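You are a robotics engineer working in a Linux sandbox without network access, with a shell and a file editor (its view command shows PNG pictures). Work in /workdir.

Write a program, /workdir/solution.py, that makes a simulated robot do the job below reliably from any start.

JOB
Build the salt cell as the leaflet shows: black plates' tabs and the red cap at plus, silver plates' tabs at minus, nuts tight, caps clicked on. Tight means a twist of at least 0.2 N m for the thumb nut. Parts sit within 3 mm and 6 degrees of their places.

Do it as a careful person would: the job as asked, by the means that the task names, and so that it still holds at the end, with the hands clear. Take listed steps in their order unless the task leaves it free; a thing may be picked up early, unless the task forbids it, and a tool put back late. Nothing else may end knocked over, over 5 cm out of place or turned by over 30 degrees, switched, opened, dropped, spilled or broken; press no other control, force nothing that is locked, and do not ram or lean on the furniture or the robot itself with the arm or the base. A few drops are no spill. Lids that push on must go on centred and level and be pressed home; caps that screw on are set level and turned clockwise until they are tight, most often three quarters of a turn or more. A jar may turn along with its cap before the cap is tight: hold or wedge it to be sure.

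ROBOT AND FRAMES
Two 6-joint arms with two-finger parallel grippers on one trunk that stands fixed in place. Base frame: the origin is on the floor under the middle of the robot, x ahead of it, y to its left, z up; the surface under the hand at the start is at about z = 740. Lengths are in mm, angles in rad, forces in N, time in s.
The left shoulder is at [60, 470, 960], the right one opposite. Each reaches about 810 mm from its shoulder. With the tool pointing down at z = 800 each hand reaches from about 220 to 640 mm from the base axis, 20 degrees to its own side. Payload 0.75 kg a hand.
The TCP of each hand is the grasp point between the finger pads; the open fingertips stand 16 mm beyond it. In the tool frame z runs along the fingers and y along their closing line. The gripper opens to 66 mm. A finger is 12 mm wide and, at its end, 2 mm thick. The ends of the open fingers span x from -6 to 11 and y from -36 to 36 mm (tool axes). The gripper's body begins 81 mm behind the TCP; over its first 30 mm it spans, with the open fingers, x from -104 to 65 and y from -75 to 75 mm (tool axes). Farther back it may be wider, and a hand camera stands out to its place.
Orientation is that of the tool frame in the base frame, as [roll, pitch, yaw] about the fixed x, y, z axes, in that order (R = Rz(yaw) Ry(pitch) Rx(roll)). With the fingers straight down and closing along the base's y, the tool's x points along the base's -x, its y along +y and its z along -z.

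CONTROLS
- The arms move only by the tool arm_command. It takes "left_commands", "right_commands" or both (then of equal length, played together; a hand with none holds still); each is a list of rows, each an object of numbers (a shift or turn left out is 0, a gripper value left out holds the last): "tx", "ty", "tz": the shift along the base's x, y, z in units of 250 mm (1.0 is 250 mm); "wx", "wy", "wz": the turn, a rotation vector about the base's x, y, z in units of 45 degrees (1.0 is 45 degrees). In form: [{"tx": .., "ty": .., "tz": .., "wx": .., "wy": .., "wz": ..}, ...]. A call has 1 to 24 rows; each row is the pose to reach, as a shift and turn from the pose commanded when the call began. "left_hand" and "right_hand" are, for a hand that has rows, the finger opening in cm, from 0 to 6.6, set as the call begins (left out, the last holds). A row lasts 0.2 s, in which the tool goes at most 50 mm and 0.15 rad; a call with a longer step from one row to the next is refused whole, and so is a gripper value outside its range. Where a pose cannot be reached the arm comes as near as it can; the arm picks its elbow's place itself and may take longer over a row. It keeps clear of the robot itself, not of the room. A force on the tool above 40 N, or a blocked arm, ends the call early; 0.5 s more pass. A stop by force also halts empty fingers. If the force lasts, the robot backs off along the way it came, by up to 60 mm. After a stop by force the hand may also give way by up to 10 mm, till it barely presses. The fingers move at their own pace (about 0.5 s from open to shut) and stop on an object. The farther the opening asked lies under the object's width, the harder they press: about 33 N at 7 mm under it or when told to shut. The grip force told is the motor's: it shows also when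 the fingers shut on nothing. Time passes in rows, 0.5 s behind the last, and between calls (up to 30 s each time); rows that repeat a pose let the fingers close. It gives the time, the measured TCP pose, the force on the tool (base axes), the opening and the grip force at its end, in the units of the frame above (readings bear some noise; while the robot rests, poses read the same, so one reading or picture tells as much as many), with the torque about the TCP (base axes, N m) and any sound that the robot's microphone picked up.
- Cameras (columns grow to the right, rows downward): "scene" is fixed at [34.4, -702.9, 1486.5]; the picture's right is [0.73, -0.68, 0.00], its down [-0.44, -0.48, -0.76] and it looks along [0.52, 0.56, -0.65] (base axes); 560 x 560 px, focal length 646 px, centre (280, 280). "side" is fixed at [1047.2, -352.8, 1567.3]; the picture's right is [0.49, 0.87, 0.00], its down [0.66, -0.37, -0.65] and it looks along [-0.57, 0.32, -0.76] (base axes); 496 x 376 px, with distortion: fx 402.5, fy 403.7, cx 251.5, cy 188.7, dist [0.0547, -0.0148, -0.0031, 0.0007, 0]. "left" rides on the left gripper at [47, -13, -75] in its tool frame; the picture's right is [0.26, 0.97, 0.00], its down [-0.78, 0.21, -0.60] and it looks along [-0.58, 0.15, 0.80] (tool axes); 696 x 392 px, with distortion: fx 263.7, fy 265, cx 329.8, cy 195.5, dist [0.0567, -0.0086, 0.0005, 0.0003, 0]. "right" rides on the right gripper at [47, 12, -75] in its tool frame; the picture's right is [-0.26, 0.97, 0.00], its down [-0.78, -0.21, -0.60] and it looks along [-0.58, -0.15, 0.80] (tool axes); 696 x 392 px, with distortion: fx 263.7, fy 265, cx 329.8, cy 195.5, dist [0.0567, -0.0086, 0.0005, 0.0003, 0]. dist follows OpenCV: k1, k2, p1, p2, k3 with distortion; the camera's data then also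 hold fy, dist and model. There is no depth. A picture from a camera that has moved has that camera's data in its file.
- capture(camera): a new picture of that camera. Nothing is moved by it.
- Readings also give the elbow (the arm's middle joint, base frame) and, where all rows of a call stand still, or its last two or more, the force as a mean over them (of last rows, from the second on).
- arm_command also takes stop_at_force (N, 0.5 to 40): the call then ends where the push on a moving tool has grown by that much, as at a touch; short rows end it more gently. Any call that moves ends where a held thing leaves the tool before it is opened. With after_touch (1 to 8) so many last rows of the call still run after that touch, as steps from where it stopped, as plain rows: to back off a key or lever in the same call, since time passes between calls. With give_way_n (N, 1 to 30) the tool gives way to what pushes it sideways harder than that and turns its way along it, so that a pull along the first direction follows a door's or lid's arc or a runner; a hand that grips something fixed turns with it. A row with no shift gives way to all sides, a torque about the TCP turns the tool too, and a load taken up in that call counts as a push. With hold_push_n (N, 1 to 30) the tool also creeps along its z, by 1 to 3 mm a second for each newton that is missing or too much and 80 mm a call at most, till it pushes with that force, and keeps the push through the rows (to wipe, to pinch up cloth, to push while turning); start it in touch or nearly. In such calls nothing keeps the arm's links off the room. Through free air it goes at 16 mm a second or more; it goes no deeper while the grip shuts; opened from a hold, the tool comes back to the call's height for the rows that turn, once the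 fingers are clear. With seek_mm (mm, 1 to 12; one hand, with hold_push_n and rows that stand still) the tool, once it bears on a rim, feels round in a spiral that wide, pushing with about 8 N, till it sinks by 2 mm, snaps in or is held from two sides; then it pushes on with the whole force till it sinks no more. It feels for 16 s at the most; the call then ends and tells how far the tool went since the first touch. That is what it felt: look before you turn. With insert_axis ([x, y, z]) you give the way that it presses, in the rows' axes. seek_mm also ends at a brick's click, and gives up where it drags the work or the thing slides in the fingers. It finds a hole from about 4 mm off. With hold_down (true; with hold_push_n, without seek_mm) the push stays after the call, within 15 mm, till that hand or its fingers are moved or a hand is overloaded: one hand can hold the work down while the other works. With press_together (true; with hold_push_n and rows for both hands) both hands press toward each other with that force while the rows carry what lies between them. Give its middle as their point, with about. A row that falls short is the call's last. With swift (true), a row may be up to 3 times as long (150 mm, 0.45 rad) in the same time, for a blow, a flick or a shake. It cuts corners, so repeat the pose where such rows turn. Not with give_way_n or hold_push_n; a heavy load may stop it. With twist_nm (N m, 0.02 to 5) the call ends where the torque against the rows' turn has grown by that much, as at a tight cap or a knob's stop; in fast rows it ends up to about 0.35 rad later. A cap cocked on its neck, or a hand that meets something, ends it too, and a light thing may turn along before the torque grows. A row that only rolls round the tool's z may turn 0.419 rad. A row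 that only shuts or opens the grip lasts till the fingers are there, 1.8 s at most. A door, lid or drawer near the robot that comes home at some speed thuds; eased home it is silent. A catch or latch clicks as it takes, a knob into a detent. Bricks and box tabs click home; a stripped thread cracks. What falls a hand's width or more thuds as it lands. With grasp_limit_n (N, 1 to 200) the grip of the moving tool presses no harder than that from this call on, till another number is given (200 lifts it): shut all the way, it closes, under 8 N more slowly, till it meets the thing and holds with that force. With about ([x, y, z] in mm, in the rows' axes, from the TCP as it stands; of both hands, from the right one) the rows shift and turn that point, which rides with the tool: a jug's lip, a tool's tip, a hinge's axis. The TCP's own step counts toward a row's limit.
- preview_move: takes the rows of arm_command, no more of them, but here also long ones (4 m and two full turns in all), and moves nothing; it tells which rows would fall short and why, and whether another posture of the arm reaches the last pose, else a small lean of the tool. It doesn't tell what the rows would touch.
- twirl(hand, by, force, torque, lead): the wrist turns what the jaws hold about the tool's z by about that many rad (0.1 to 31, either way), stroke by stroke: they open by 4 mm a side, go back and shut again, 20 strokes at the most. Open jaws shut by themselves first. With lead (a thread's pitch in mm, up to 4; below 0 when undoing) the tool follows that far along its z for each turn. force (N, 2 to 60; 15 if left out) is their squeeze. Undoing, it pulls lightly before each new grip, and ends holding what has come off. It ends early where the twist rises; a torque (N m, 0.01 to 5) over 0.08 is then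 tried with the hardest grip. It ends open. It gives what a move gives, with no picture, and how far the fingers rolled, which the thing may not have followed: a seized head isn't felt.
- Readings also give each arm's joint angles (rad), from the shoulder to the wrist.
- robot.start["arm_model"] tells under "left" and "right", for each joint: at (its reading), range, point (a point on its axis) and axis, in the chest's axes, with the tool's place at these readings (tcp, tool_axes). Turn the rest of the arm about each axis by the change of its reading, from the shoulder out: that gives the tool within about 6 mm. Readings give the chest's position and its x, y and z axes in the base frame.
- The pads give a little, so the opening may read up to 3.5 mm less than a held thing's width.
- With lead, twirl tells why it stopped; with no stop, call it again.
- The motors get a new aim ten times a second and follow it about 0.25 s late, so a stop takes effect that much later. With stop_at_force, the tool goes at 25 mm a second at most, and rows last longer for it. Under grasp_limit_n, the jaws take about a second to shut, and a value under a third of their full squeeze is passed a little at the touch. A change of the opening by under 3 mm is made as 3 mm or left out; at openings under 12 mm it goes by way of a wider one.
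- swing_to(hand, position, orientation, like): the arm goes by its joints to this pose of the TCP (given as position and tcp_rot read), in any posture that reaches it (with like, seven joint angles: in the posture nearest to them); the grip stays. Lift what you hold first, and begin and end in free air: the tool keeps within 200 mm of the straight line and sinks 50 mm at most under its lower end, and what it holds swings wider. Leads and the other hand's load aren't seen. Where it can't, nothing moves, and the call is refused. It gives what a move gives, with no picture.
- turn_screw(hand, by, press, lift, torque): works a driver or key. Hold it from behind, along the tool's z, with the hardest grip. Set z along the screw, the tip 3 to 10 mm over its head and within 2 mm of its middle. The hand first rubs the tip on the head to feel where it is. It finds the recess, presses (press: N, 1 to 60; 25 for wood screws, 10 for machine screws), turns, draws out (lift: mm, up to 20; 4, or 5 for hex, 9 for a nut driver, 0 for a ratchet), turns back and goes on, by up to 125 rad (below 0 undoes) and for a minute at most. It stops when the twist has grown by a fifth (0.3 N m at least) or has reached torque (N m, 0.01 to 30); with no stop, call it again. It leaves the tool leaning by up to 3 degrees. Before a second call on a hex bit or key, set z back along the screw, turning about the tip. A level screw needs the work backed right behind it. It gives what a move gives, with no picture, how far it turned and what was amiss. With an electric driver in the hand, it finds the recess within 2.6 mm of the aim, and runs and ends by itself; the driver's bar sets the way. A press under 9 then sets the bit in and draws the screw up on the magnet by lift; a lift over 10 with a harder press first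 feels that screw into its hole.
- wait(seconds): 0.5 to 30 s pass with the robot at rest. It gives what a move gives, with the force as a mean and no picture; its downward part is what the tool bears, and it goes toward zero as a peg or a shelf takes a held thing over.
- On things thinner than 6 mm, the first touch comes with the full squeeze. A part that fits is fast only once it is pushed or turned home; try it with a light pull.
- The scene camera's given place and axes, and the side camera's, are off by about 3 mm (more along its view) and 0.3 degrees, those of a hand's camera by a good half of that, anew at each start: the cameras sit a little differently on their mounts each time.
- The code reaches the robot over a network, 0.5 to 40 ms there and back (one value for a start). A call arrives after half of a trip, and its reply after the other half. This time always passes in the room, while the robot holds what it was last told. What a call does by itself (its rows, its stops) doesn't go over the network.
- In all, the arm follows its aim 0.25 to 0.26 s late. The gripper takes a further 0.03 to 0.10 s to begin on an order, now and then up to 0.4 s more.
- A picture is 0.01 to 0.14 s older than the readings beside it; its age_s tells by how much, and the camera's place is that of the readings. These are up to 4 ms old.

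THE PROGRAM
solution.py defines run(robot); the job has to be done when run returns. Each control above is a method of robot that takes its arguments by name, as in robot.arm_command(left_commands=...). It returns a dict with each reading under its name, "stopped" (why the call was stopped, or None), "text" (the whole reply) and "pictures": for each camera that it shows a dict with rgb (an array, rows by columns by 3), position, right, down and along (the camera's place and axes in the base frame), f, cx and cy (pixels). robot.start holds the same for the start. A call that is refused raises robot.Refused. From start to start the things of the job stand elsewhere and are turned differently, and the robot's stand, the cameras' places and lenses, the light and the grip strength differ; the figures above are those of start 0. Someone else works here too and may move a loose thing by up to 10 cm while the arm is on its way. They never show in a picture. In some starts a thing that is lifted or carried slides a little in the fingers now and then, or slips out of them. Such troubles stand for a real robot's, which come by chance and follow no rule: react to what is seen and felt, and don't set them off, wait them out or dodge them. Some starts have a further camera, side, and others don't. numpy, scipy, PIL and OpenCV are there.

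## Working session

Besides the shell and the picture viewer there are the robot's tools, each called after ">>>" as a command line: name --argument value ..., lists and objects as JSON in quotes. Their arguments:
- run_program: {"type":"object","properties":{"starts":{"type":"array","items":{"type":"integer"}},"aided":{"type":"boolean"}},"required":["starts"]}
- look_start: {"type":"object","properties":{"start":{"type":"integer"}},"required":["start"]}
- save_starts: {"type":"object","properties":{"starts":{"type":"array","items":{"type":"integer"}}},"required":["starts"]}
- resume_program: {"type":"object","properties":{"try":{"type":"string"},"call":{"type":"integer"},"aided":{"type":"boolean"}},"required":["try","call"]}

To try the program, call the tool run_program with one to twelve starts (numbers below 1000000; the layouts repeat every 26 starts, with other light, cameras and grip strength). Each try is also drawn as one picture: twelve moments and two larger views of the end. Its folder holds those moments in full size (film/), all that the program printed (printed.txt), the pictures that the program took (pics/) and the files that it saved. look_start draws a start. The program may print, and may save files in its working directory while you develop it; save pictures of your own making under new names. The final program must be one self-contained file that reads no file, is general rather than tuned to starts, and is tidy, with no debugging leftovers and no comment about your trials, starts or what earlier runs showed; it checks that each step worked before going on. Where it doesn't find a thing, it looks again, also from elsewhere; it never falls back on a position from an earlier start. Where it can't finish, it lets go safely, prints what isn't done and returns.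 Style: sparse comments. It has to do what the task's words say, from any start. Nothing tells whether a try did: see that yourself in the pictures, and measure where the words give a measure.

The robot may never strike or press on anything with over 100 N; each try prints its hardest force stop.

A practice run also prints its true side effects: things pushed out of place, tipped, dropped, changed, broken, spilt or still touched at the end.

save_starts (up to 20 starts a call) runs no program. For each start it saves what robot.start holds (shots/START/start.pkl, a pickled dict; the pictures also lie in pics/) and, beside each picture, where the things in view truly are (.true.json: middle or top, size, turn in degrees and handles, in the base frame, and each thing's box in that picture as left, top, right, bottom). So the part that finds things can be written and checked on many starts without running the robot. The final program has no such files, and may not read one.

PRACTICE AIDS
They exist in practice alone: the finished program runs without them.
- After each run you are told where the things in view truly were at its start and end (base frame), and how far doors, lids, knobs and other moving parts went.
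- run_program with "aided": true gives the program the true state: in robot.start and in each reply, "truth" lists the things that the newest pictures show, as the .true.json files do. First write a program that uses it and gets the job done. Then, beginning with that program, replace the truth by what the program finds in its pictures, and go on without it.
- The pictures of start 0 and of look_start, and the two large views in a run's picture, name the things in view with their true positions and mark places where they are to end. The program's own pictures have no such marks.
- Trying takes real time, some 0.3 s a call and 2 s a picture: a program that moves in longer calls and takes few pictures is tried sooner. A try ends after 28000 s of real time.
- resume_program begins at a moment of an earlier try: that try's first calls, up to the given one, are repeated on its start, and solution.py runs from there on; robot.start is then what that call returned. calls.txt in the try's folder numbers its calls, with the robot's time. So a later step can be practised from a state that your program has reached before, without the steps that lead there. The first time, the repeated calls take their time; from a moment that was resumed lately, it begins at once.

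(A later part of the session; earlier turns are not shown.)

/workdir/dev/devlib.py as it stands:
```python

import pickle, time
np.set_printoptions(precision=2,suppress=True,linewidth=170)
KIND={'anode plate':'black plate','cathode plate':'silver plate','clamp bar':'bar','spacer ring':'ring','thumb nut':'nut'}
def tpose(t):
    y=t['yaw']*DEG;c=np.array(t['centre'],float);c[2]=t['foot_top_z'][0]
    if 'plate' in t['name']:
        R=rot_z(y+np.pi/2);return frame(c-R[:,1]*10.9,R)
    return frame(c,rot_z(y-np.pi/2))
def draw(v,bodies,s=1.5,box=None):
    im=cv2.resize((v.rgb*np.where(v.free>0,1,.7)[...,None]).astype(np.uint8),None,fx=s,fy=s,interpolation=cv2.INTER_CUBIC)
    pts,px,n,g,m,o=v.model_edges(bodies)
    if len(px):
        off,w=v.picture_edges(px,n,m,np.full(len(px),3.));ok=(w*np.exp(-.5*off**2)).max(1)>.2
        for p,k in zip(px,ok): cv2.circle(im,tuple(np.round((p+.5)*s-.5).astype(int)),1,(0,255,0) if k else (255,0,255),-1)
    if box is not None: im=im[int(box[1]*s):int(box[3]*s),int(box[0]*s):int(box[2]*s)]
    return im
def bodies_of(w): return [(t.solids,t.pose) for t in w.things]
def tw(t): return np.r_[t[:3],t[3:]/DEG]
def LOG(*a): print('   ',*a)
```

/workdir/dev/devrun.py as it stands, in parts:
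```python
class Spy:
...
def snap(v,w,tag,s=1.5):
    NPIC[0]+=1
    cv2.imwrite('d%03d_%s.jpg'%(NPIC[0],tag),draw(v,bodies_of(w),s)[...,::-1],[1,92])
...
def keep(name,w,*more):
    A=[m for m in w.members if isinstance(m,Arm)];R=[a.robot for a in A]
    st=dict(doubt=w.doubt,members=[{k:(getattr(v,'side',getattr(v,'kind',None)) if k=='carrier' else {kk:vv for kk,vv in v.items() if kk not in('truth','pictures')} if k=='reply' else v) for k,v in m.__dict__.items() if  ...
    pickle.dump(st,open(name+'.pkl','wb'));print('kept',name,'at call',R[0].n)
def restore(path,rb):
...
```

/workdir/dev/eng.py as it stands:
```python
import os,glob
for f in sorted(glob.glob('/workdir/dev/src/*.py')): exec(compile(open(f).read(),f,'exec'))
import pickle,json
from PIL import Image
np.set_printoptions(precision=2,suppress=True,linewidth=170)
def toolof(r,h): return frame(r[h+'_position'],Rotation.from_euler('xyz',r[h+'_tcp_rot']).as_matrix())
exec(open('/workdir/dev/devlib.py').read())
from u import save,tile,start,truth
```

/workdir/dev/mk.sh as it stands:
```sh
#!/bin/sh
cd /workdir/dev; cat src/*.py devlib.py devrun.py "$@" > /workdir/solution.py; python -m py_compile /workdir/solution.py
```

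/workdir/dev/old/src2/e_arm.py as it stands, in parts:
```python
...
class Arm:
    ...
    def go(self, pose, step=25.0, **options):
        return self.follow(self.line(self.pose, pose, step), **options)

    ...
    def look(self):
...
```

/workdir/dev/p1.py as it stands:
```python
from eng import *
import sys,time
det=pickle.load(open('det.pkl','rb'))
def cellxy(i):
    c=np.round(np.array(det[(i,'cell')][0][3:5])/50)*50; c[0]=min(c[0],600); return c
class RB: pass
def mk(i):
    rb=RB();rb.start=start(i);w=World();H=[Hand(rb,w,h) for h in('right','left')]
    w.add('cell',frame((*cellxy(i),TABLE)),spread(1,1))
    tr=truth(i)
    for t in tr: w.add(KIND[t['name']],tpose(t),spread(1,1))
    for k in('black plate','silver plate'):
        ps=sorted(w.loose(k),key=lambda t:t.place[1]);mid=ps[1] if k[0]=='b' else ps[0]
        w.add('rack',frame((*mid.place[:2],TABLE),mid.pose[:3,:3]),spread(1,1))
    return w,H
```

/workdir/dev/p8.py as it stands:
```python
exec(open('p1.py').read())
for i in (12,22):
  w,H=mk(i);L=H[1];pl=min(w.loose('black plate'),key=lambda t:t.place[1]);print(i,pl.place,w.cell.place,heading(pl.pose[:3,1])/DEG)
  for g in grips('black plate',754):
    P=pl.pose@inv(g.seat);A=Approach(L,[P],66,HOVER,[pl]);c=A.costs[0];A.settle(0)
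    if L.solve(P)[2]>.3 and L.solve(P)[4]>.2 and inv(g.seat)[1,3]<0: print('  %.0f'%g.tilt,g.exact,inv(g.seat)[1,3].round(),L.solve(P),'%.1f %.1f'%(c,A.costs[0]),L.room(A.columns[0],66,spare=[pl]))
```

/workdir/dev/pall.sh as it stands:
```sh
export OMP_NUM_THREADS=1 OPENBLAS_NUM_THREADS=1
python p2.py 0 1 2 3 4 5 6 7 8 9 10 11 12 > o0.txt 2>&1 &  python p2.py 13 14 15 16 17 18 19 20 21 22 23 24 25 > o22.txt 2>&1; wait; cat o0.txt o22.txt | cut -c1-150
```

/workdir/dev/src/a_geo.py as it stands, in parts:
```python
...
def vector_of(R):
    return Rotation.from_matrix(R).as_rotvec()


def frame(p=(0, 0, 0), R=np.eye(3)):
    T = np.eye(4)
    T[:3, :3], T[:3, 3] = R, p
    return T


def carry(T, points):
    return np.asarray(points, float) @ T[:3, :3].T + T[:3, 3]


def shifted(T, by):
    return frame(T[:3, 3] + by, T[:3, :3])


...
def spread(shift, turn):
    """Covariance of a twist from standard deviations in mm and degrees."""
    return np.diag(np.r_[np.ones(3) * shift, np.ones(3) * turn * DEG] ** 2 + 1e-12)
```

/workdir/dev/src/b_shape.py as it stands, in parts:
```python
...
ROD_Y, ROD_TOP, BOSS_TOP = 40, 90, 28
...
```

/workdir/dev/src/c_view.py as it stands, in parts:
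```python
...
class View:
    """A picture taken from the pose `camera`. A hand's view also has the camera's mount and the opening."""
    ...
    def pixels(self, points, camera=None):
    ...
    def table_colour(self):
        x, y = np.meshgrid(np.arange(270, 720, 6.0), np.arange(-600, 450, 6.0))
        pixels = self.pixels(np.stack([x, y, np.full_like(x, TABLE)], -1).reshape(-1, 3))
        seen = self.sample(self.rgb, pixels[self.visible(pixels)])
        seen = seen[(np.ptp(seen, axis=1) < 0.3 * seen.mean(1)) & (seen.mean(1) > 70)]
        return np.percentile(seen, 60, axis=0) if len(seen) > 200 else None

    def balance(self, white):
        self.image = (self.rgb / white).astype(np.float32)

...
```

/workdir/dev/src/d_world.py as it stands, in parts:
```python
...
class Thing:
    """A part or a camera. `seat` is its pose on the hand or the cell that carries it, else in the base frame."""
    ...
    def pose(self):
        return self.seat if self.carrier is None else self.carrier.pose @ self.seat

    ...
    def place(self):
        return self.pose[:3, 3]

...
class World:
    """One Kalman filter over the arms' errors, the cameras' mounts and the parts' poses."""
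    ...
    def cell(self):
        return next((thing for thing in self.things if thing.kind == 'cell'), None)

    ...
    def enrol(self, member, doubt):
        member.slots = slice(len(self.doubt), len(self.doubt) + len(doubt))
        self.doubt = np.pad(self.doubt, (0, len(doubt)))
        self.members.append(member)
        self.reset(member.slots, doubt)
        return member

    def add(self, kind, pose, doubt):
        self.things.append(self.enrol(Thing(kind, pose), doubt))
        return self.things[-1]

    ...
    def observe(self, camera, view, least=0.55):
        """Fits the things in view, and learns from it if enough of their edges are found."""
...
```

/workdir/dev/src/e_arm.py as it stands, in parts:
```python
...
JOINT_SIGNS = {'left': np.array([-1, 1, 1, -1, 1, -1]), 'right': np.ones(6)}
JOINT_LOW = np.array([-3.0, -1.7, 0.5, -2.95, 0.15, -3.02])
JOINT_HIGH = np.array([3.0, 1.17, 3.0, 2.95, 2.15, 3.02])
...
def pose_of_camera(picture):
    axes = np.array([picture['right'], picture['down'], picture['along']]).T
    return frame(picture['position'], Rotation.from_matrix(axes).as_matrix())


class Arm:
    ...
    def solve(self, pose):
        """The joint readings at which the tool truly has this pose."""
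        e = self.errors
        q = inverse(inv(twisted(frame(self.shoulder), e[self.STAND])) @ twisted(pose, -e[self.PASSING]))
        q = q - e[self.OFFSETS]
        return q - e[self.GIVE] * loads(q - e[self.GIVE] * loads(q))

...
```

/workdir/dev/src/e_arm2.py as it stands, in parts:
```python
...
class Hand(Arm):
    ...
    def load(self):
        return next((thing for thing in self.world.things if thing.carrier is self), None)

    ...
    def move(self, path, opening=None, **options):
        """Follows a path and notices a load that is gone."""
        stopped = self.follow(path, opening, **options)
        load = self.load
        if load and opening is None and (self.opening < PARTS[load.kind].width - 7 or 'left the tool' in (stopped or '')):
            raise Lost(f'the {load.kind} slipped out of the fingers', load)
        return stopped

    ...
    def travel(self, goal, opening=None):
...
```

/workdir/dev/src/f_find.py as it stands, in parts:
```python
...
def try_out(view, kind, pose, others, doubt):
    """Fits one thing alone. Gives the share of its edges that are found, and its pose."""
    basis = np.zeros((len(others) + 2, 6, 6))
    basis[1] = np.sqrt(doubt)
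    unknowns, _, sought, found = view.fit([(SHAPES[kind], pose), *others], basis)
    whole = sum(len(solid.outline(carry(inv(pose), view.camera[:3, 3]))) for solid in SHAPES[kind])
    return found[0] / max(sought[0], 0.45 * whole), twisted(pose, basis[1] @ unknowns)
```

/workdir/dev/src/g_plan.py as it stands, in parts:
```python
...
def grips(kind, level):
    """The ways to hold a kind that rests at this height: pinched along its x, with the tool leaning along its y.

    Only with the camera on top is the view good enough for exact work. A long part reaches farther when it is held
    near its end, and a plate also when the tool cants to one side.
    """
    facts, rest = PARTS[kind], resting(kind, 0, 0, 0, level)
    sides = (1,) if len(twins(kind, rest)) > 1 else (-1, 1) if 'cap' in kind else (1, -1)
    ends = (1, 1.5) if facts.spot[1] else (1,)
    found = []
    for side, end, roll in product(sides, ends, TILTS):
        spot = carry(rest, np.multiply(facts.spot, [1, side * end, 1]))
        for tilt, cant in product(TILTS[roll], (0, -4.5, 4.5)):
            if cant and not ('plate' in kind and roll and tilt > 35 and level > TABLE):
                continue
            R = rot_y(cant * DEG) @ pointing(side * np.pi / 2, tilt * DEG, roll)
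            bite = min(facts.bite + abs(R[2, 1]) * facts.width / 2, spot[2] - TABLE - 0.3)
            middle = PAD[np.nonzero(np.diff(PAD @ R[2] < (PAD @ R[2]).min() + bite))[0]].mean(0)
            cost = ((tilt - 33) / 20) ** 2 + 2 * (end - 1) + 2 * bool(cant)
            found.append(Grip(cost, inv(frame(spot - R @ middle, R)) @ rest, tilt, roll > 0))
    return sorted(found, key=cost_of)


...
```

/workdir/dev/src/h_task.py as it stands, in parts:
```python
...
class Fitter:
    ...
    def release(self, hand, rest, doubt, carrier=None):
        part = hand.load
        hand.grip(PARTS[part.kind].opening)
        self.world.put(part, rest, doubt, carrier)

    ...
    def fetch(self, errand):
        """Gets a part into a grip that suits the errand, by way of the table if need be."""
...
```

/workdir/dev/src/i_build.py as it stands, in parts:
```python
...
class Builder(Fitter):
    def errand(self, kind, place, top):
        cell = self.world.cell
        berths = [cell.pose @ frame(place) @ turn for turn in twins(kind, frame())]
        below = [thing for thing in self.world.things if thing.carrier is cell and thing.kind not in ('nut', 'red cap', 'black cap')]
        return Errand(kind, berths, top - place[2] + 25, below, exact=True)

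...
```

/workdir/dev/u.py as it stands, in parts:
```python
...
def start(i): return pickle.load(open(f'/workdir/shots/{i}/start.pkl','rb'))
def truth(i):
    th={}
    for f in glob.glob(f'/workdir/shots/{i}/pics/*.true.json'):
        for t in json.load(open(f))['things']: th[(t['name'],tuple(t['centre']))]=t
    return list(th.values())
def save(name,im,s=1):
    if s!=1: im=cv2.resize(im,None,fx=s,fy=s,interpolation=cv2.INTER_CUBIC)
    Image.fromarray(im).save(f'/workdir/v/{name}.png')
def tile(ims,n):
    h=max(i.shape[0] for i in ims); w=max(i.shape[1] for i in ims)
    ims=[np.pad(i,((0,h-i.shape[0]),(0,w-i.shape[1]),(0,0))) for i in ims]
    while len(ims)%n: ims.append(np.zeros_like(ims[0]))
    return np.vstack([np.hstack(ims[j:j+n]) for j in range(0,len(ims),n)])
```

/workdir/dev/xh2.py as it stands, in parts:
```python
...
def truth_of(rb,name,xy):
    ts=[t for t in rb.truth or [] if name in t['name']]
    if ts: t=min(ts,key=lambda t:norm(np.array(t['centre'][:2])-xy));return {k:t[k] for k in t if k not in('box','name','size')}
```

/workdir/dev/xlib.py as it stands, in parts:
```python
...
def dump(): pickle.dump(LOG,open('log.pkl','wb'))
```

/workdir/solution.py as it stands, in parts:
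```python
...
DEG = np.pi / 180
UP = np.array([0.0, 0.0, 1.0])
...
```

```bash
cd /workdir/dev; cat > t16.py <<'E'
from eng import *
det=pickle.load(open('det.pkl','rb'));out={}
for i in range(26):
    s=start(i);res=[]
    for cam in('scene','side'):
        if cam not in s['pictures']: continue
        p=s['pictures'][cam];w=World();c=w.enrol(Thing(cam,pose_of_camera(p)),spread(5,.4))
        for t in truth(i): w.add(KIND[t['name']],tpose(t),spread([.4,.4,.1],[.05,.05,.4]))
        v=View(p,c.pose);v.balance(v.table_colour());ok=w.observe(c,v,.3);ok=w.observe(c,v,.3)
        best=[]
        for x in(500,550,600,650):
            for y in(-250,-200,-150,-100,-50,0):
                if norm(np.array([x,y])-det[(i,'cell')][0][3:5])<90:
                    m,P=try_out(v,'cell',frame((x,y,740)),[],spread([2,2,.1],[.02,.02,.3]));best.append((round(m,2),x,y,*P[:2,3].round()))
        res.append(max(best))
    print(i,*[' '.join('%g'%a for a in r)+' |' for r in res]);out[i]=max(res)[1:3]
pickle.dump(out,open('cells.pkl','wb'))
E
python t16.py
```

```text
0 0.96 550 -100 550 -99 | 0.71 550 -100 550 -100 |
1 0.93 600 -50 600 -50 | 0.89 600 -50 601 -51 |
2 0.96 550 -100 550 -101 | 0.35 550 -100 550 -100 |
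3 0.89 550 -150 550 -150 | 0.74 550 -150 550 -151 |
4 0.98 550 -150 550 -151 | 0.89 550 -150 550 -151 |
5 0.77 550 -100 549 -101 | 0.72 550 -100 550 -100 |
6 0.96 600 -50 600 -51 | 0.79 600 -50 600 -50 |
7 0.86 550 -200 550 -200 | 0.75 550 -200 550 -201 |
8 0.94 550 -100 550 -101 | 0.93 550 -100 550 -100 |
9 0.97 550 -100 550 -101 | 0.9 550 -100 550 -100 |
10 0.63 550 -100 557 -112 | 0.63 550 -100 549 -100 |
11 0.95 550 -200 550 -201 | 0.82 550 -200 550 -200 |
12 0.56 550 -100 550 -99 | 0.96 550 -100 550 -101 |
13 0.51 550 -100 550 -100 | 0.99 550 -100 550 -100 |
14 0.95 550 -150 550 -151 | 0.77 550 -150 550 -150 |
15 0.93 550 -100 550 -100 | 0.75 550 -100 550 -101 |
16 0.28 550 -50 550 -51 | 0.26 600 -100 594 -100 |
17 0.97 550 -100 550 -100 | 0.9 550 -100 550 -101 |
18 0.56 550 -100 551 -100 | 0.87 550 -100 550 -100 |
19 0.93 600 -50 600 -50 | 0.95 600 -50 600 -50 |
20 0.65 550 -200 550 -201 | 0.53 550 -200 550 -199 |
21 0.91 550 -150 550 -149 | 0.86 550 -150 550 -150 |
22 0.88 550 -200 550 -200 | 0.91 550 -200 550 -200 |
23 0.96 550 -100 550 -100 | 0.54 550 -100 550 -100 |
24 0.97 550 -100 550 -100 | 0.81 550 -100 550 -100 |
25 0.96 550 -100 550 -100 | 0.69 550 -100 550 -101 |
```

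```bash
cd /workdir/dev; python - <<'E'
import pickle
c=pickle.load(open('cells.pkl','rb'));c[16]=(550,-100);pickle.dump(c,open('cells.pkl','wb'))
p='/workdir/dev/p1.py';s=open(p).read()
s=s.replace("    c=np.round(np.array(det[(i,'cell')][0][3:5])/50)*50; c[0]=min(c[0],600); return c","    return pickle.load(open('cells.pkl','rb'))[i]");open(p,'w').write(s)
p='/workdir/dev/src/g_plan.py';s=open(p).read()
s=s.replace("ends = (1, 1.5) if","ends = (1, 1.17, 1.55) if").replace("'plate' in kind and roll and tilt > 35","'plate' in kind and tilt > 35")
open(p,'w').write(s)
E
sh pall.sh | grep -v "^[0-9]* robot"
```

```text
   right black plate [370.  60.]->[600. -50.] cost 15.9 tilt 39 top [ 1.46 -1.03  0.56 -1.64] [0.71 0.7  0.99 1.68] t 78
   right black plate [390.  40.]->[600. -50.] cost 12.3 tilt 42 top [ 1.36 -1.02  0.76 -1.45] [0.74 0.78 0.97 1.61] t 38
   right silver plate [390.  40.]->[600. -50.] cost 10.7 tilt 42 top [ 1.36 -1.02  0.76 -1.45] [0.75 0.77 0.98 1.62] t 144
   right black plate [390.  40.]->[600. -50.] cost 10.0 tilt 42 top [ 1.36 -1.02  0.76 -1.45] [0.75 0.77 1.   1.63] t 242
   right silver plate [390.  40.]->[600. -50.] cost 9.6 tilt 42 top [ 1.36 -1.02  0.76 -1.45] [0.75 0.76 1.01 1.65] t 384
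   right black plate [390.  40.]->[600. -50.] cost 9.4 tilt 42 top [ 1.36 -1.02  0.76 -1.45] [0.75 0.75 1.02 1.66] t 524
   10 FAIL red cap no way was found to take a red cap [485.  -4.]
   left red cap [476. -51.]->[440. -83.] cost 9.6 tilt 36 under [ 1.15  0.25  0.41 -0.36] [ 0.81  0.63  0.86 -1.19] t 424
   right bar [ 524. -451.]->[390. 100.] cost 9.2 tilt 20 top [ 0.86 -0.    1.58 -0.01] [ 1.02 -0.15  0.8  -2.75] t 0
   right black plate [270. 160.]->[600. -50.] cost 11.7 tilt 42 top [1.26 0.98 0.52 1.59] [0.74 0.78 0.98 1.61] t 51
   22 FAIL black plate no way was found to take a black plate [615.  80.]
   left ring [696. 147.]->[430.  20.] cost 12.4 tilt 45 under [ 0.82 -0.52  0.44  0.7 ] [ 1.35 -1.08  0.81  1.88] t 367
```

```bash
cd /workdir/dev; sed -i 's/for i in (12,22)/for i in (22,)/; s/L.solve(P)\[2\]>.3/L.solve(P)[2]>.48/' p8.py; python p8.py | cut -c1-120 | head -40; python - <<'E'
from eng import *
ims=[]
for i,c in((22,'side'),(22,'scene'),(16,'side'),(16,'scene')):
    p=start(i)['pictures'][c];v=View(p,pose_of_camera(p));px=v.pixels(np.array([[570,0,750.]]))[0].astype(int);im=np.pad(p['rgb'],((200,200),(200,200),(0,0)));px+=200
    ims.append(cv2.resize(im[px[1]-95:px[1]+95,px[0]-130:px[0]+130],None,fx=3,fy=3,interpolation=cv2.INTER_CUBIC))
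save('a',tile(ims,2))
E
```

```text
22 [615.04  79.57 754.  ] [ 550. -200.  740.] 24.00000000000001
  39 True -40.0 [-0.84  1.3   0.49  0.69  1.15  1.63] inf inf [ 1.5  15.43 25.  ]
  41 False -37.0 [-0.84  1.3   0.5   0.73  1.14 -1.54] inf inf [ 2.38 17.04 25.  ]
  42 True -40.0 [-0.85  1.3   0.51  0.76  1.13  1.57] inf inf [ 1.51 15.41 25.  ]
  45 False -37.0 [-0.86  1.3   0.53  0.82  1.13 -1.61] inf inf [ 2.42 16.97 25.  ]
  39 True -46.0 [-0.85  1.28  0.52  0.7   1.14  1.61] inf inf [-0.07 12.56 25.  ]
  41 False -42.0 [-0.85  1.28  0.53  0.74  1.14 -1.56] inf inf [ 1.63 13.71 25.  ]
  42 True -46.0 [-0.86  1.29  0.54  0.76  1.13  1.55] inf inf [-0.71 12.79 25.  ]
  49 False -37.0 [-0.88  1.31  0.55  0.91  1.13 -1.67] inf inf [ 2.45 16.93 25.  ]
  45 False -42.0 [-0.87  1.28  0.56  0.83  1.13 -1.63] inf inf [ 0.88 13.93 25.  ]
  49 False -43.0 [-0.89  1.29  0.57  0.91  1.13 -1.69] inf inf [ 0.09 14.19 25.  ]
  36 False -54.0 [-0.85  1.25  0.55  0.64  1.14 -1.51] inf inf [-3.88  9.42 25.  ]
  39 True -58.0 [-0.87  1.25  0.59  0.71  1.13  1.57] inf inf [-2.45  8.6  24.6 ]
  41 False -55.0 [-0.87  1.25  0.6   0.75  1.12 -1.6 ] inf inf [-2.64  9.48 25.  ]
  42 True -58.0 [-0.88  1.26  0.6   0.77  1.12  1.51] inf inf [-2.25  8.61 24.61]
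  45 False -55.0 [-0.89  1.26  0.62  0.84  1.12 -1.67] inf inf [-2.66  9.52 25.  ]
  49 False -55.0 [-0.91  1.27  0.62  0.92  1.13 -1.73] inf inf [-3.54  9.55 25.  ]
```

View /workdir/v/a.png

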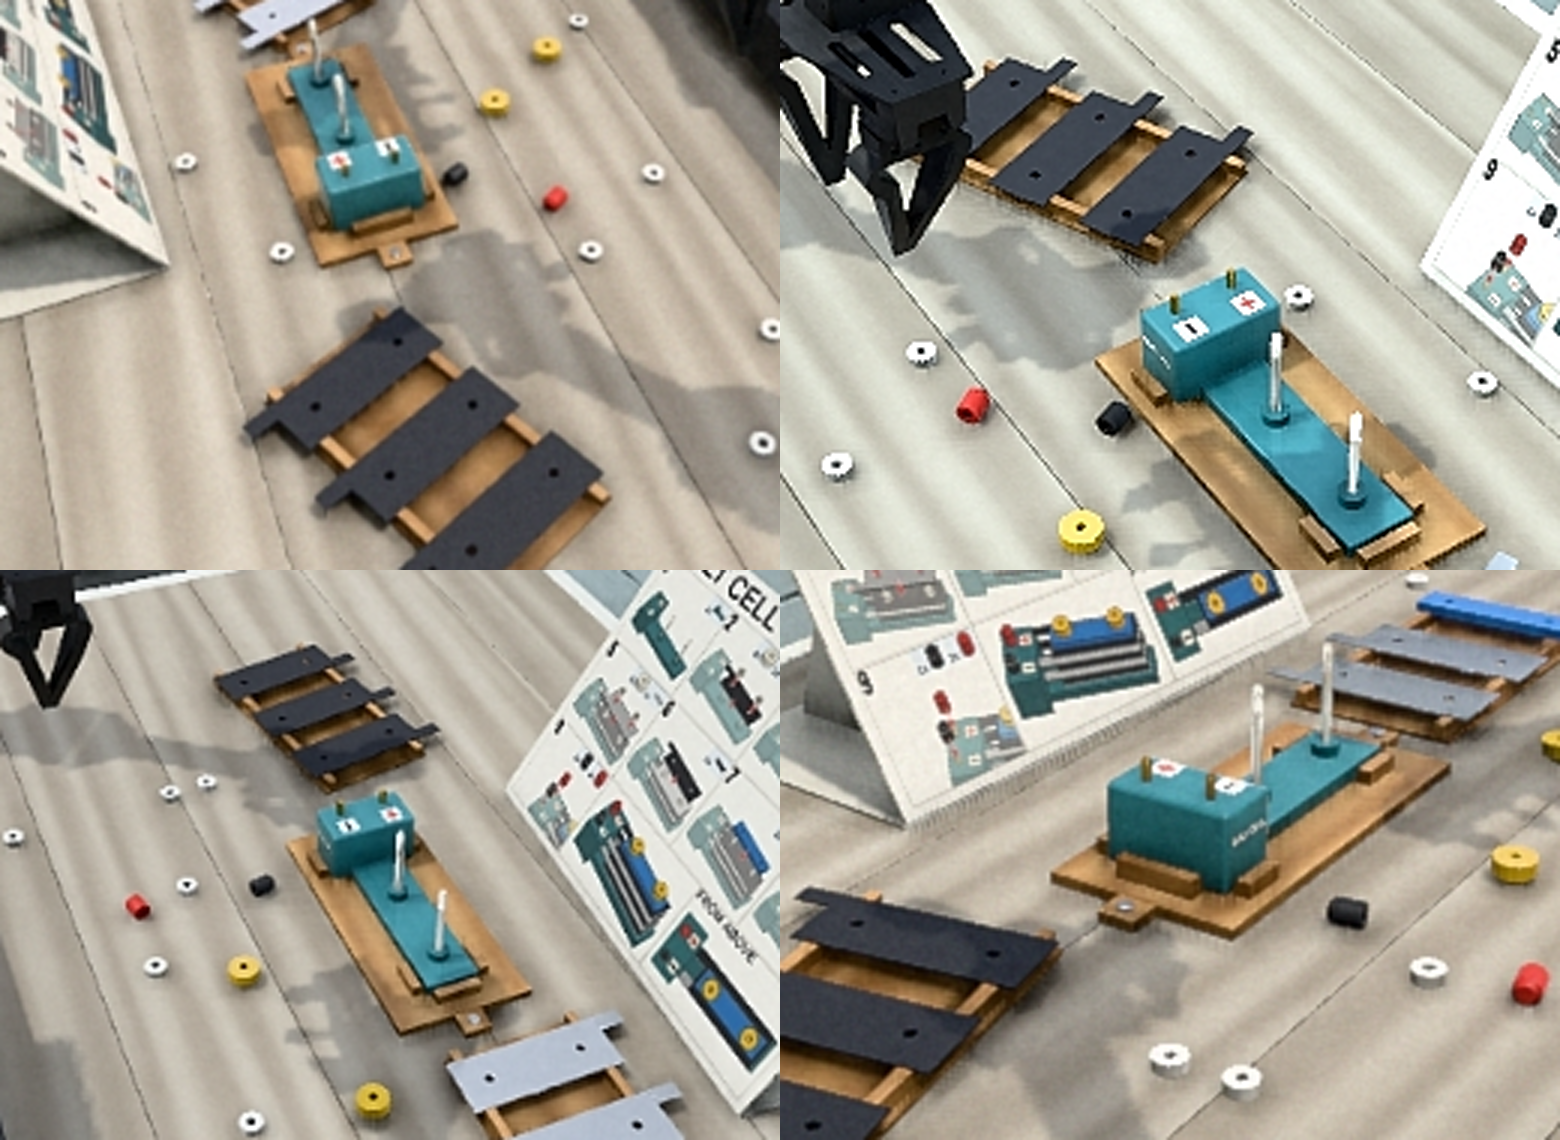

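```bash
cd /workdir/dev; sed -i 's/JOINT_LOW = np.array(\[-3.0, -1.7, 0.5,/JOINT_LOW = np.array([-3.0, -1.7, 0.44,/' src/e_arm.py
cat > x9.py <<'E'
def run(robot):
    rb=Spy(robot);w,arms=restore('/workdir/runs/007_start0/cal.pkl',rb);a=arms['right'];cell=w.cell
    b=Builder.__new__(Builder);b.robot,b.world,b.hands,b.site=rb,w,[a,arms['left']],[]
    b.engage=lambda h:None
    leg=b.fetch(b.errand('nut',(0,-40,78),ROD_TOP));nut=leg.part
    print(a.opening,leg.cost,np.arccos(-leg.seat[2,2])/DEG)
    berth=inv(cell.pose)@leg.berth
    over=lambda h:cell.pose@shifted(berth,(12+h)*UP)@inv(nut.seat)
    off=lambda:carry(inv(cell.pose),nut.place)-[0,-40,90]
    a.travel(over(22));a.look();a.go(over(10));v=a.look();snap(v,w,'over')
    for i in range(10):
        a.move([a.solve(over(h)) for h in (11,7,4,1,-2,-5,-8)],touch=True);o=off();f=F(a);v=a.look()
        print(i,o,off(),f,round(nut.match,2),vector_of(nut.pose[:3,:3]@inv(leg.berth[:3,:3]))/DEG,truth_of(rb,'nut',nut.place[:2]))
        if i%4==0: snap(v,w,'poke')
        if i>5 and norm(off()[:2])<1: break
        a.go(over(8),step=10)
    a.move([a.solve(over(h)) for h in (-12,-16)],touch=True);v=a.look();print(off(),F(a),truth_of(rb,'nut',nut.place[:2]))
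    keep('nut',w)
    clear=over(15);b.release(a,nut.pose,spread(1,1),cell);a.go(clear);v=a.look();snap(v,w,'left');print(off(),truth_of(rb,'nut',nut.place[:2]))
E
sh mk.sh x9.py
```

```text
(no output)
```

>>> resume_program --try "007_start0" --call 20 --aided true

```text
start 0: the program crashed; ended at 79 s after 11 calls; force stops 0; side effects: sc nut1 is still touched; picture: runs/020_start0/film.png
truly, at the start (base frame, mm): anode plate middle [658.0, 278.0, 755.0], turned 163.0 degrees; spacer ring middle [442.0, 304.0, 744.0], turned -94.0 degrees; spacer ring middle [468.0, -301.0, 744.0], turned 27.0 degrees; cathode plate middle [588.0, -279.0, 755.0], turned -172.0 degrees; spacer ring middle [323.0, -66.0, 744.0], turned 165.0 degrees; spacer ring middle [652.0, -59.0, 744.0], turned 40.0 degrees; anode plate middle [634.0, 201.0, 755.0], turned 163.0 degrees; spacer ring middle [562.0, 433.0, 744.0], turned 125.0 degrees; spacer ring middle [362.0, -323.0, 744.0], turned 5.0 degrees; cathode plate middle [599.0, -358.0, 755.0], turned -172.0 degrees; spacer ring middle [463.0, 146.0, 744.0], turned -97.0 degrees; spacer ring middle [359.0, -393.0, 744.0], turned 49.0 degrees; anode plate middle [611.0, 125.0, 755.0], turned 163.0 degrees; clamp bar middle [600.0, -439.0, 758.0], turned 8.0 degrees; thumb nut middle [425.0, -116.0, 747.0], turned -53.0 degrees; thumb nut middle [445.0, -197.0, 747.0], turned 143.0 degrees
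truly, at the end (base frame, mm): anode plate middle [658.0, 278.0, 755.0], turned 163.0 degrees; spacer ring middle [442.0, 304.0, 744.0], turned -94.0 degrees; spacer ring middle [468.0, -301.0, 744.0], turned 27.0 degrees; cathode plate middle [588.0, -279.0, 755.0], turned -172.0 degrees; spacer ring middle [323.0, -66.0, 744.0], turned 165.0 degrees; spacer ring middle [652.0, -59.0, 744.0], turned 40.0 degrees; anode plate middle [634.0, 201.0, 755.0], turned 163.0 degrees; spacer ring middle [562.0, 433.0, 744.0], turned 125.0 degrees; spacer ring middle [362.0, -323.0, 744.0], turned 5.0 degrees; cathode plate middle [599.0, -358.0, 755.0], turned -172.0 degrees; spacer ring middle [463.0, 146.0, 744.0], turned -97.0 degrees; spacer ring middle [359.0, -393.0, 744.0], turned 49.0 degrees; anode plate middle [611.0, 125.0, 755.0], turned 163.0 degrees; clamp bar middle [600.0, -439.0, 758.0], turned 8.0 degrees; thumb nut middle [425.0, -116.0, 747.0], turned -53.0 degrees; thumb nut middle [552.0, -140.0, 837.0], turned 138.0 degrees
24.8 0.27512140856927875 35.00000000000001
Traceback (most recent call last):
  File "solution.py", line 1433, in run
    a.move([a.solve(over(h)) for h in (11,7,4,1,-2,-5,-8)],touch=True);o=off();f=F(a);v=a.look()
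                                                                                 ^
NameError: name 'F' is not defined
```

```bash
cd /workdir/dev; ls; wc -l src/*; cat mk.sh; cat src/a_geo.py src/b_shape.py
```

```text
an2.py
an3.py
an4.py
an5.py
an6.py
an7.py
an8.py
an9.py
ba0.pkl
ba0.py
ba1.pkl
ba1.py
ba2.py
cells.pkl
det.pkl
devlib.py
devrun.py
e2.py
e3.py
eng.py
hid.py
hid2.py
hp.py
kin0.py
lay.py
mk.sh
o0.txt
o22.txt
old
p1.py
p2.py
p3.py
p4.py
p5.py
p6.py
p7.py
p8.py
pall.sh
pnp0.py
res.npy
rough.py
src
t1.py
t10.py
t11.py
t12.py
t13.py
t14.py
t15.py
t16.py
t2.py
t3.py
t4.py
t5.py
t6.py
t7.py
t8.py
t9.py
tile.py
tl.py
u.py
x1.py
x2.py
x3.py
x4.py
x5.py
x6.py
x7.py
x8.py
x9.py
xh.py
xh2.py
xlib.py
   89 src/a_geo.py
  181 src/b_shape.py
  209 src/c_view.py
  100 src/d_world.py
  201 src/e_arm.py
  154 src/e_arm2.py
   64 src/f_find.py
  145 src/g_plan.py
  148 src/h_task.py
   73 src/i_build.py
 1364 total
#!/bin/sh
cd /workdir/dev; cat src/*.py devlib.py devrun.py "$@" > /workdir/solution.py; python -m py_compile /workdir/solution.py
"""Builds the salt cell with two soft arms, guided by model fits in the hand cameras' pictures.

Lengths are in mm, poses are 4x4 matrices in the base frame, twists are (shift, turn).
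"""
from collections import namedtuple
from functools import cache
from itertools import product

import cv2
import numpy as np
from numpy.linalg import inv, norm
from scipy.spatial.transform import Rotation

TABLE = 740.0
DEG = np.pi / 180
UP = np.array([0.0, 0.0, 1.0])
TWIST_SCALE = np.array([1, 1, 1, 100, 100, 100])  # weighs a turn by what it does 100 mm away


class Trouble(Exception):
    """A step that did not work out."""


class Lost(Trouble):
    """A part is not where it was thought to be."""


# ---------------------------------------------------------------- geometry

def rot_x(a):
    c, s = np.cos(a), np.sin(a)
    return np.array([[1, 0, 0], [0, c, -s], [0, s, c]])


def rot_y(a):
    c, s = np.cos(a), np.sin(a)
    return np.array([[c, 0, s], [0, 1, 0], [-s, 0, c]])


def rot_z(a):
    c, s = np.cos(a), np.sin(a)
    return np.array([[c, -s, 0], [s, c, 0], [0, 0, 1]])


def rot_of(vector):
    return cv2.Rodrigues(np.array(vector, float))[0]


def vector_of(R):
    return Rotation.from_matrix(R).as_rotvec()


def frame(p=(0, 0, 0), R=np.eye(3)):
    T = np.eye(4)
    T[:3, :3], T[:3, 3] = R, p
    return T


def carry(T, points):
    return np.asarray(points, float) @ T[:3, :3].T + T[:3, 3]


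def shifted(T, by):
    return frame(T[:3, 3] + by, T[:3, :3])


def twisted(T, twist):
    return frame(T[:3, 3] + twist[:3], rot_of(twist[3:]) @ T[:3, :3])


def twist_between(A, B):
    return np.r_[B[:3, 3] - A[:3, 3], vector_of(B[:3, :3] @ A[:3, :3].T)]


def heading(v):
    return np.arctan2(v[1], v[0])


def wrapped(a, period=2 * np.pi):
    return (a + period / 2) % period - period / 2


def unit(v):
    return v / (norm(v, axis=-1, keepdims=True) + 1e-12)


def spread(shift, turn):
    """Covariance of a twist from standard deviations in mm and degrees."""
    return np.diag(np.r_[np.ones(3) * shift, np.ones(3) * turn * DEG] ** 2 + 1e-12)


# ---------------------------------------------------------------- shapes

# Red minus green, blue minus green and log brightness, relative to the table's colour; then their spreads.
COLOURS = {
    'wood': (0.22, -0.24, -0.15, 0.09, 0.10, 0.40),
    'teal': (-0.50, 0.17, -0.35, 0.18, 0.10, 0.50),
    'white': (-0.03, 0.07, 0.25, 0.05, 0.07, 0.22),
    'rod': (-0.03, 0.05, 0.10, 0.08, 0.08, 0.30),
    'brass': (0.12, -0.52, -0.35, 0.16, 0.22, 0.50),
    'black': (-0.04, 0.11, -0.90, 0.10, 0.12, 0.40),
    'silver': (-0.08, 0.14, 0.05, 0.04, 0.05, 0.30),
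    'blue': (-0.41, 0.53, -0.05, 0.16, 0.18, 0.45),
    'yellow': (0.14, -0.58, -0.05, 0.10, 0.22, 0.40),
    'red': (0.85, 0.02, -0.45, 0.30, 0.12, 0.45),
    'jet': (0.0, 0.05, -1.30, 0.10, 0.10, 0.45),
}
MATERIALS = list(COLOURS)
PALETTE = np.array([COLOURS[m] for m in MATERIALS])


class Solid:
    """An upright box or cylinder, with upright holes (x, y, radius). Only `edges` are looked for."""

    def __init__(self, material, x, y, z, rounded=False, holes=(), edges='top side'):
        self.material = MATERIALS.index(material)
        self.lo, self.hi = np.array([x, y, z], float).T
        self.rounded, self.holes, self.edges = rounded, holes, edges
        self.middle = (self.lo + self.hi) / 2
        self.radius = (self.hi[0] - self.lo[0]) / 2

    def hit(self, origin, rays):
        """Distance along each ray to this solid, infinite for a miss."""
        with np.errstate(divide='ignore', invalid='ignore'):
            a, b = (self.lo - origin) / rays, (self.hi - origin) / rays
            near, far = np.minimum(a, b), np.maximum(a, b)
            enter, leave = near.max(1), far.min(1)
            if self.rounded:
                first, last = self._circle(origin, rays, self.middle[:2], self.radius)
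                enter, leave = np.maximum(near[:, 2], first), np.minimum(far[:, 2], last)
            for x, y, radius in self.holes:
                first, last = self._circle(origin, rays, (x, y), radius)
                enter = np.where((first < enter) & (enter < last), last, enter)
            return np.where((enter < leave) & (enter > 0), enter, np.inf)

    def distance(self, points):
        """How far each point lies outside this solid; below zero inside it."""
        beyond = abs(points - self.middle) - (self.hi - self.middle)
        if self.rounded:
            beyond = np.stack([norm((points - self.middle)[..., :2], axis=-1) - self.radius, beyond[..., 2]], -1)
        return norm(np.maximum(beyond, 0), axis=-1) + np.minimum(beyond.max(-1), 0)

    @staticmethod
    def _circle(origin, rays, centre, radius):
        o, d = origin[:2] - centre, rays[:, :2]
        a, b = (d * d).sum(1), d @ o
        root = np.sqrt(b * b - a * (o @ o - radius ** 2))
        return (-b - root) / a, (-b + root) / a

    def outline(self, eye):
        """Rows of point, tangent and a direction that leads off the face, for the edges seen from `eye`."""
        rows = []

        def line(a, b, out):
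            count = int(max(2, min(norm(b - a) / 2, 30)))
            for k in (np.arange(count) + 0.5) / count:
                rows.append(np.r_[a + (b - a) * (0.06 + 0.88 * k), unit(b - a), out])

        def circle(x, y, z, radius, sign, count, axial=0):
            for a in np.arange(count) * 2 * np.pi / count:
                c, s = np.cos(a), np.sin(a)
                rows.append([x + radius * c, y + radius * s, z, -s, c, 0, sign * c, sign * s, axial])

        above = eye[2] > self.middle[2]
        z0, z1 = (self.lo[2], self.hi[2]) if above else (self.hi[2], self.lo[2])
        if 'top' in self.edges:
            for x, y, radius in self.holes:
                circle(x, y, z1, radius, -1, 20)
        if self.rounded:
            if 'top' in self.edges:
                circle(*self.middle[:2], z1, self.radius, 1, int(12 + 3 * self.radius))
            for name, z, axial in (('mouth', self.lo[2], -1), ('crown', self.hi[2], 1)):
                if name in self.edges:
                    circle(*self.middle[:2], z, self.radius, 1, int(12 + 3 * self.radius), axial)
            away = eye[:2] - self.middle[:2]
            if 'side' in self.edges and norm(away) > self.radius:
                for sign in (-1, 1):
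                    out = rot_z(heading(away) + sign * np.arccos(self.radius / norm(away)))[:, 0]
                    foot = np.r_[self.middle[:2], 0] + out * self.radius
                    line(foot + z0 * UP, foot + z1 * UP, out)
        else:
            corners = np.array([[x, y, 0] for x, y in zip(
                (self.lo[0], self.hi[0], self.hi[0], self.lo[0]), (self.lo[1], self.lo[1], self.hi[1], self.hi[1]))])
            for a, b in zip(corners, np.roll(corners, -1, 0)):
                out = np.cross(unit(b - a), UP)
                facing = out @ (eye - a) > 0
                if 'top' in self.edges and not (facing and 'foot' in self.edges):
                    line(a + z1 * UP, b + z1 * UP, out)
                elif facing and 'foot' in self.edges:
                    line(a + z0 * UP, b + z0 * UP, np.sign(z0 - z1) * UP)
        return np.array(rows, float).reshape(-1, 9)


def box(material, x, y, z, **more):
    return Solid(material, x, y, z, **more)


def cylinder(material, x, y, radius, z, **more):
    return Solid(material, (x - radius, x + radius), (y - radius, y + radius), z, rounded=True, **more)


def plate(material, side):
    return [box(material, (-24.9, 24.9), (-65, 64.9), (0, 2), holes=[(0, -40, 3.7), (0, 40, 3.7)], edges='top foot'),
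            box(material, sorted((side * 11.2, side * 24.9)), (60, 86.8), (0, 2), edges='top foot')]


def cap(material):
    return [cylinder(material, 0, 0, CAP_RADIUS, (0, 16.2), edges='side mouth'),
            cylinder(material, 0, 0, 7.5, (16.2, 17.5), edges='side'),
            cylinder(material, 0, 0, 6.5, (17.5, 18.8), edges='side'),
            cylinder(material, 0, 0, 5.4, (18.8, CAP_LENGTH), edges='side crown')]


# Each frame stands on the thing's underside. The cell's y leads from between the rods to its head, its x to plus.
SIDES = (-1, 1)
ROD_Y, ROD_TOP, BOSS_TOP = 40, 90, 28
POST_X, POST_Y, POST_TOP, HEAD_TOP = 21, 121, 71, 58
CAP_RADIUS, CAP_LENGTH = 8, 20.1
RACK_TOP, RACK_PITCH = 14, 80
SHAPES = {
    'cell': [box('wood', (-59.9, 59.9), (-94.5, 159.8), (0, 8), edges='top foot'),
             box('wood', (-11, 11), (-116.4, 181.7), (0, 8), edges='top foot'),
             box('teal', (-23.9, 23.9), (-70, 95), (8, 19.2), edges='top foot'),
             box('teal', (-38.9, 38.9), (91.4, 133.2), (8, HEAD_TOP), edges='top'),
             box('wood', (-20, 20), (-79, -71), (8, 18), edges=''),
             *[box('wood', sorted((s * 25, s * 33)), (-67, -37), (8, 18), edges='') for s in SIDES],
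             *[box('wood', sorted((s * 40, s * 48)), (96, 128), (8, 18), edges='') for s in SIDES],
             *[box('white', sorted((s * 12.8, s * 29.2)), (93.6, 110), (HEAD_TOP, HEAD_TOP + 0.1), edges='top')
               for s in SIDES],
             *[cylinder('brass', s * POST_X, POST_Y, 2.9, (HEAD_TOP, POST_TOP)) for s in SIDES],
             *[cylinder('teal', 0, s * ROD_Y, 9, (19.2, BOSS_TOP), edges='') for s in SIDES],
             *[cylinder('rod', 0, s * ROD_Y, 3.05, (BOSS_TOP, ROD_TOP - 0.8)) for s in SIDES]],
    'black plate': plate('black', 1),
    'silver plate': plate('silver', -1),
    'bar': [box('blue', (-14, 14), (-60, 60), (0, 8), holes=[(0, -40, 3.6), (0, 40, 3.6)], edges='top foot')],
    'ring': [cylinder('white', 0, 0, 9.0, (0, 8), holes=[(0, 0, 3.5)], edges='top')],
    'nut': [cylinder('yellow', 0, 0, 13, (0, 15), holes=[(0, 0, 3.1)], edges='top')],
    'red cap': cap('red'),
    'black cap': cap('jet'),
    'site': [box('wood', (-42, 42), (-200, 95), (-1, 1), edges='')],
    'rack': [box('wood', (-117, 117), (-56, 56), (0, 5), edges=''),
             *[box('wood', (-117, 117), sorted((s * 48, s * 56)), (0, RACK_TOP - 0.1), edges='') for s in SIDES]],
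}

# How many there are, the width between the pads, the opening to come down with, the pinched spot, that spot's height over
# the fingertips, how freely it turns in the grip about its own axes, and the turn (degrees) that leaves it the same.
Part = namedtuple('Part', 'count width opening spot bite play symmetry')
PARTS = {
    'black plate': Part(3, 50, 66, (0, -33, 1), 4.3, (1, 0.5, 0.5), 360),
    'silver plate': Part(2, 50, 66, (0, -33, 1), 4.3, (1, 0.5, 0.5), 360),
    'bar': Part(1, 28, 46, (0, -33, 4), 4.0, (1, 0.5, 0.5), 180),
    'ring': Part(8, 17, 34, (0, 0, 4), 3.7, (0.3, 0.1, 0), 12),
    'nut': Part(2, 24, 42, (0, 0, 9), 5.5, (0.3, 0.1, 0), 12),
    'red cap': Part(1, 16, 34, (0, 0, 11), 5.5, (1, 0.3, 0), 12),
    'black cap': Part(1, 16, 34, (0, 0, 11), 5.5, (1, 0.3, 0), 12),
}


def resting(kind, x, y, yaw, level):
    if 'cap' in kind:
        R = rot_z(yaw) @ rot_x(-np.pi / 2)
        return frame(np.array([x, y, level + CAP_RADIUS]) - R[:, 2] * CAP_LENGTH / 2, R)
    return frame((x, y, level), rot_z(yaw))


def lying(kind, shift, turn):
    """The doubt, in its own axes, about a thing that rests on a level face."""
    if 'cap' in kind:
        return spread([shift, 0.1, shift], [0.1, turn, 0])
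    return spread([shift, shift, 0.1], [0.05, 0.05, turn * (kind not in ('ring', 'nut'))])
```

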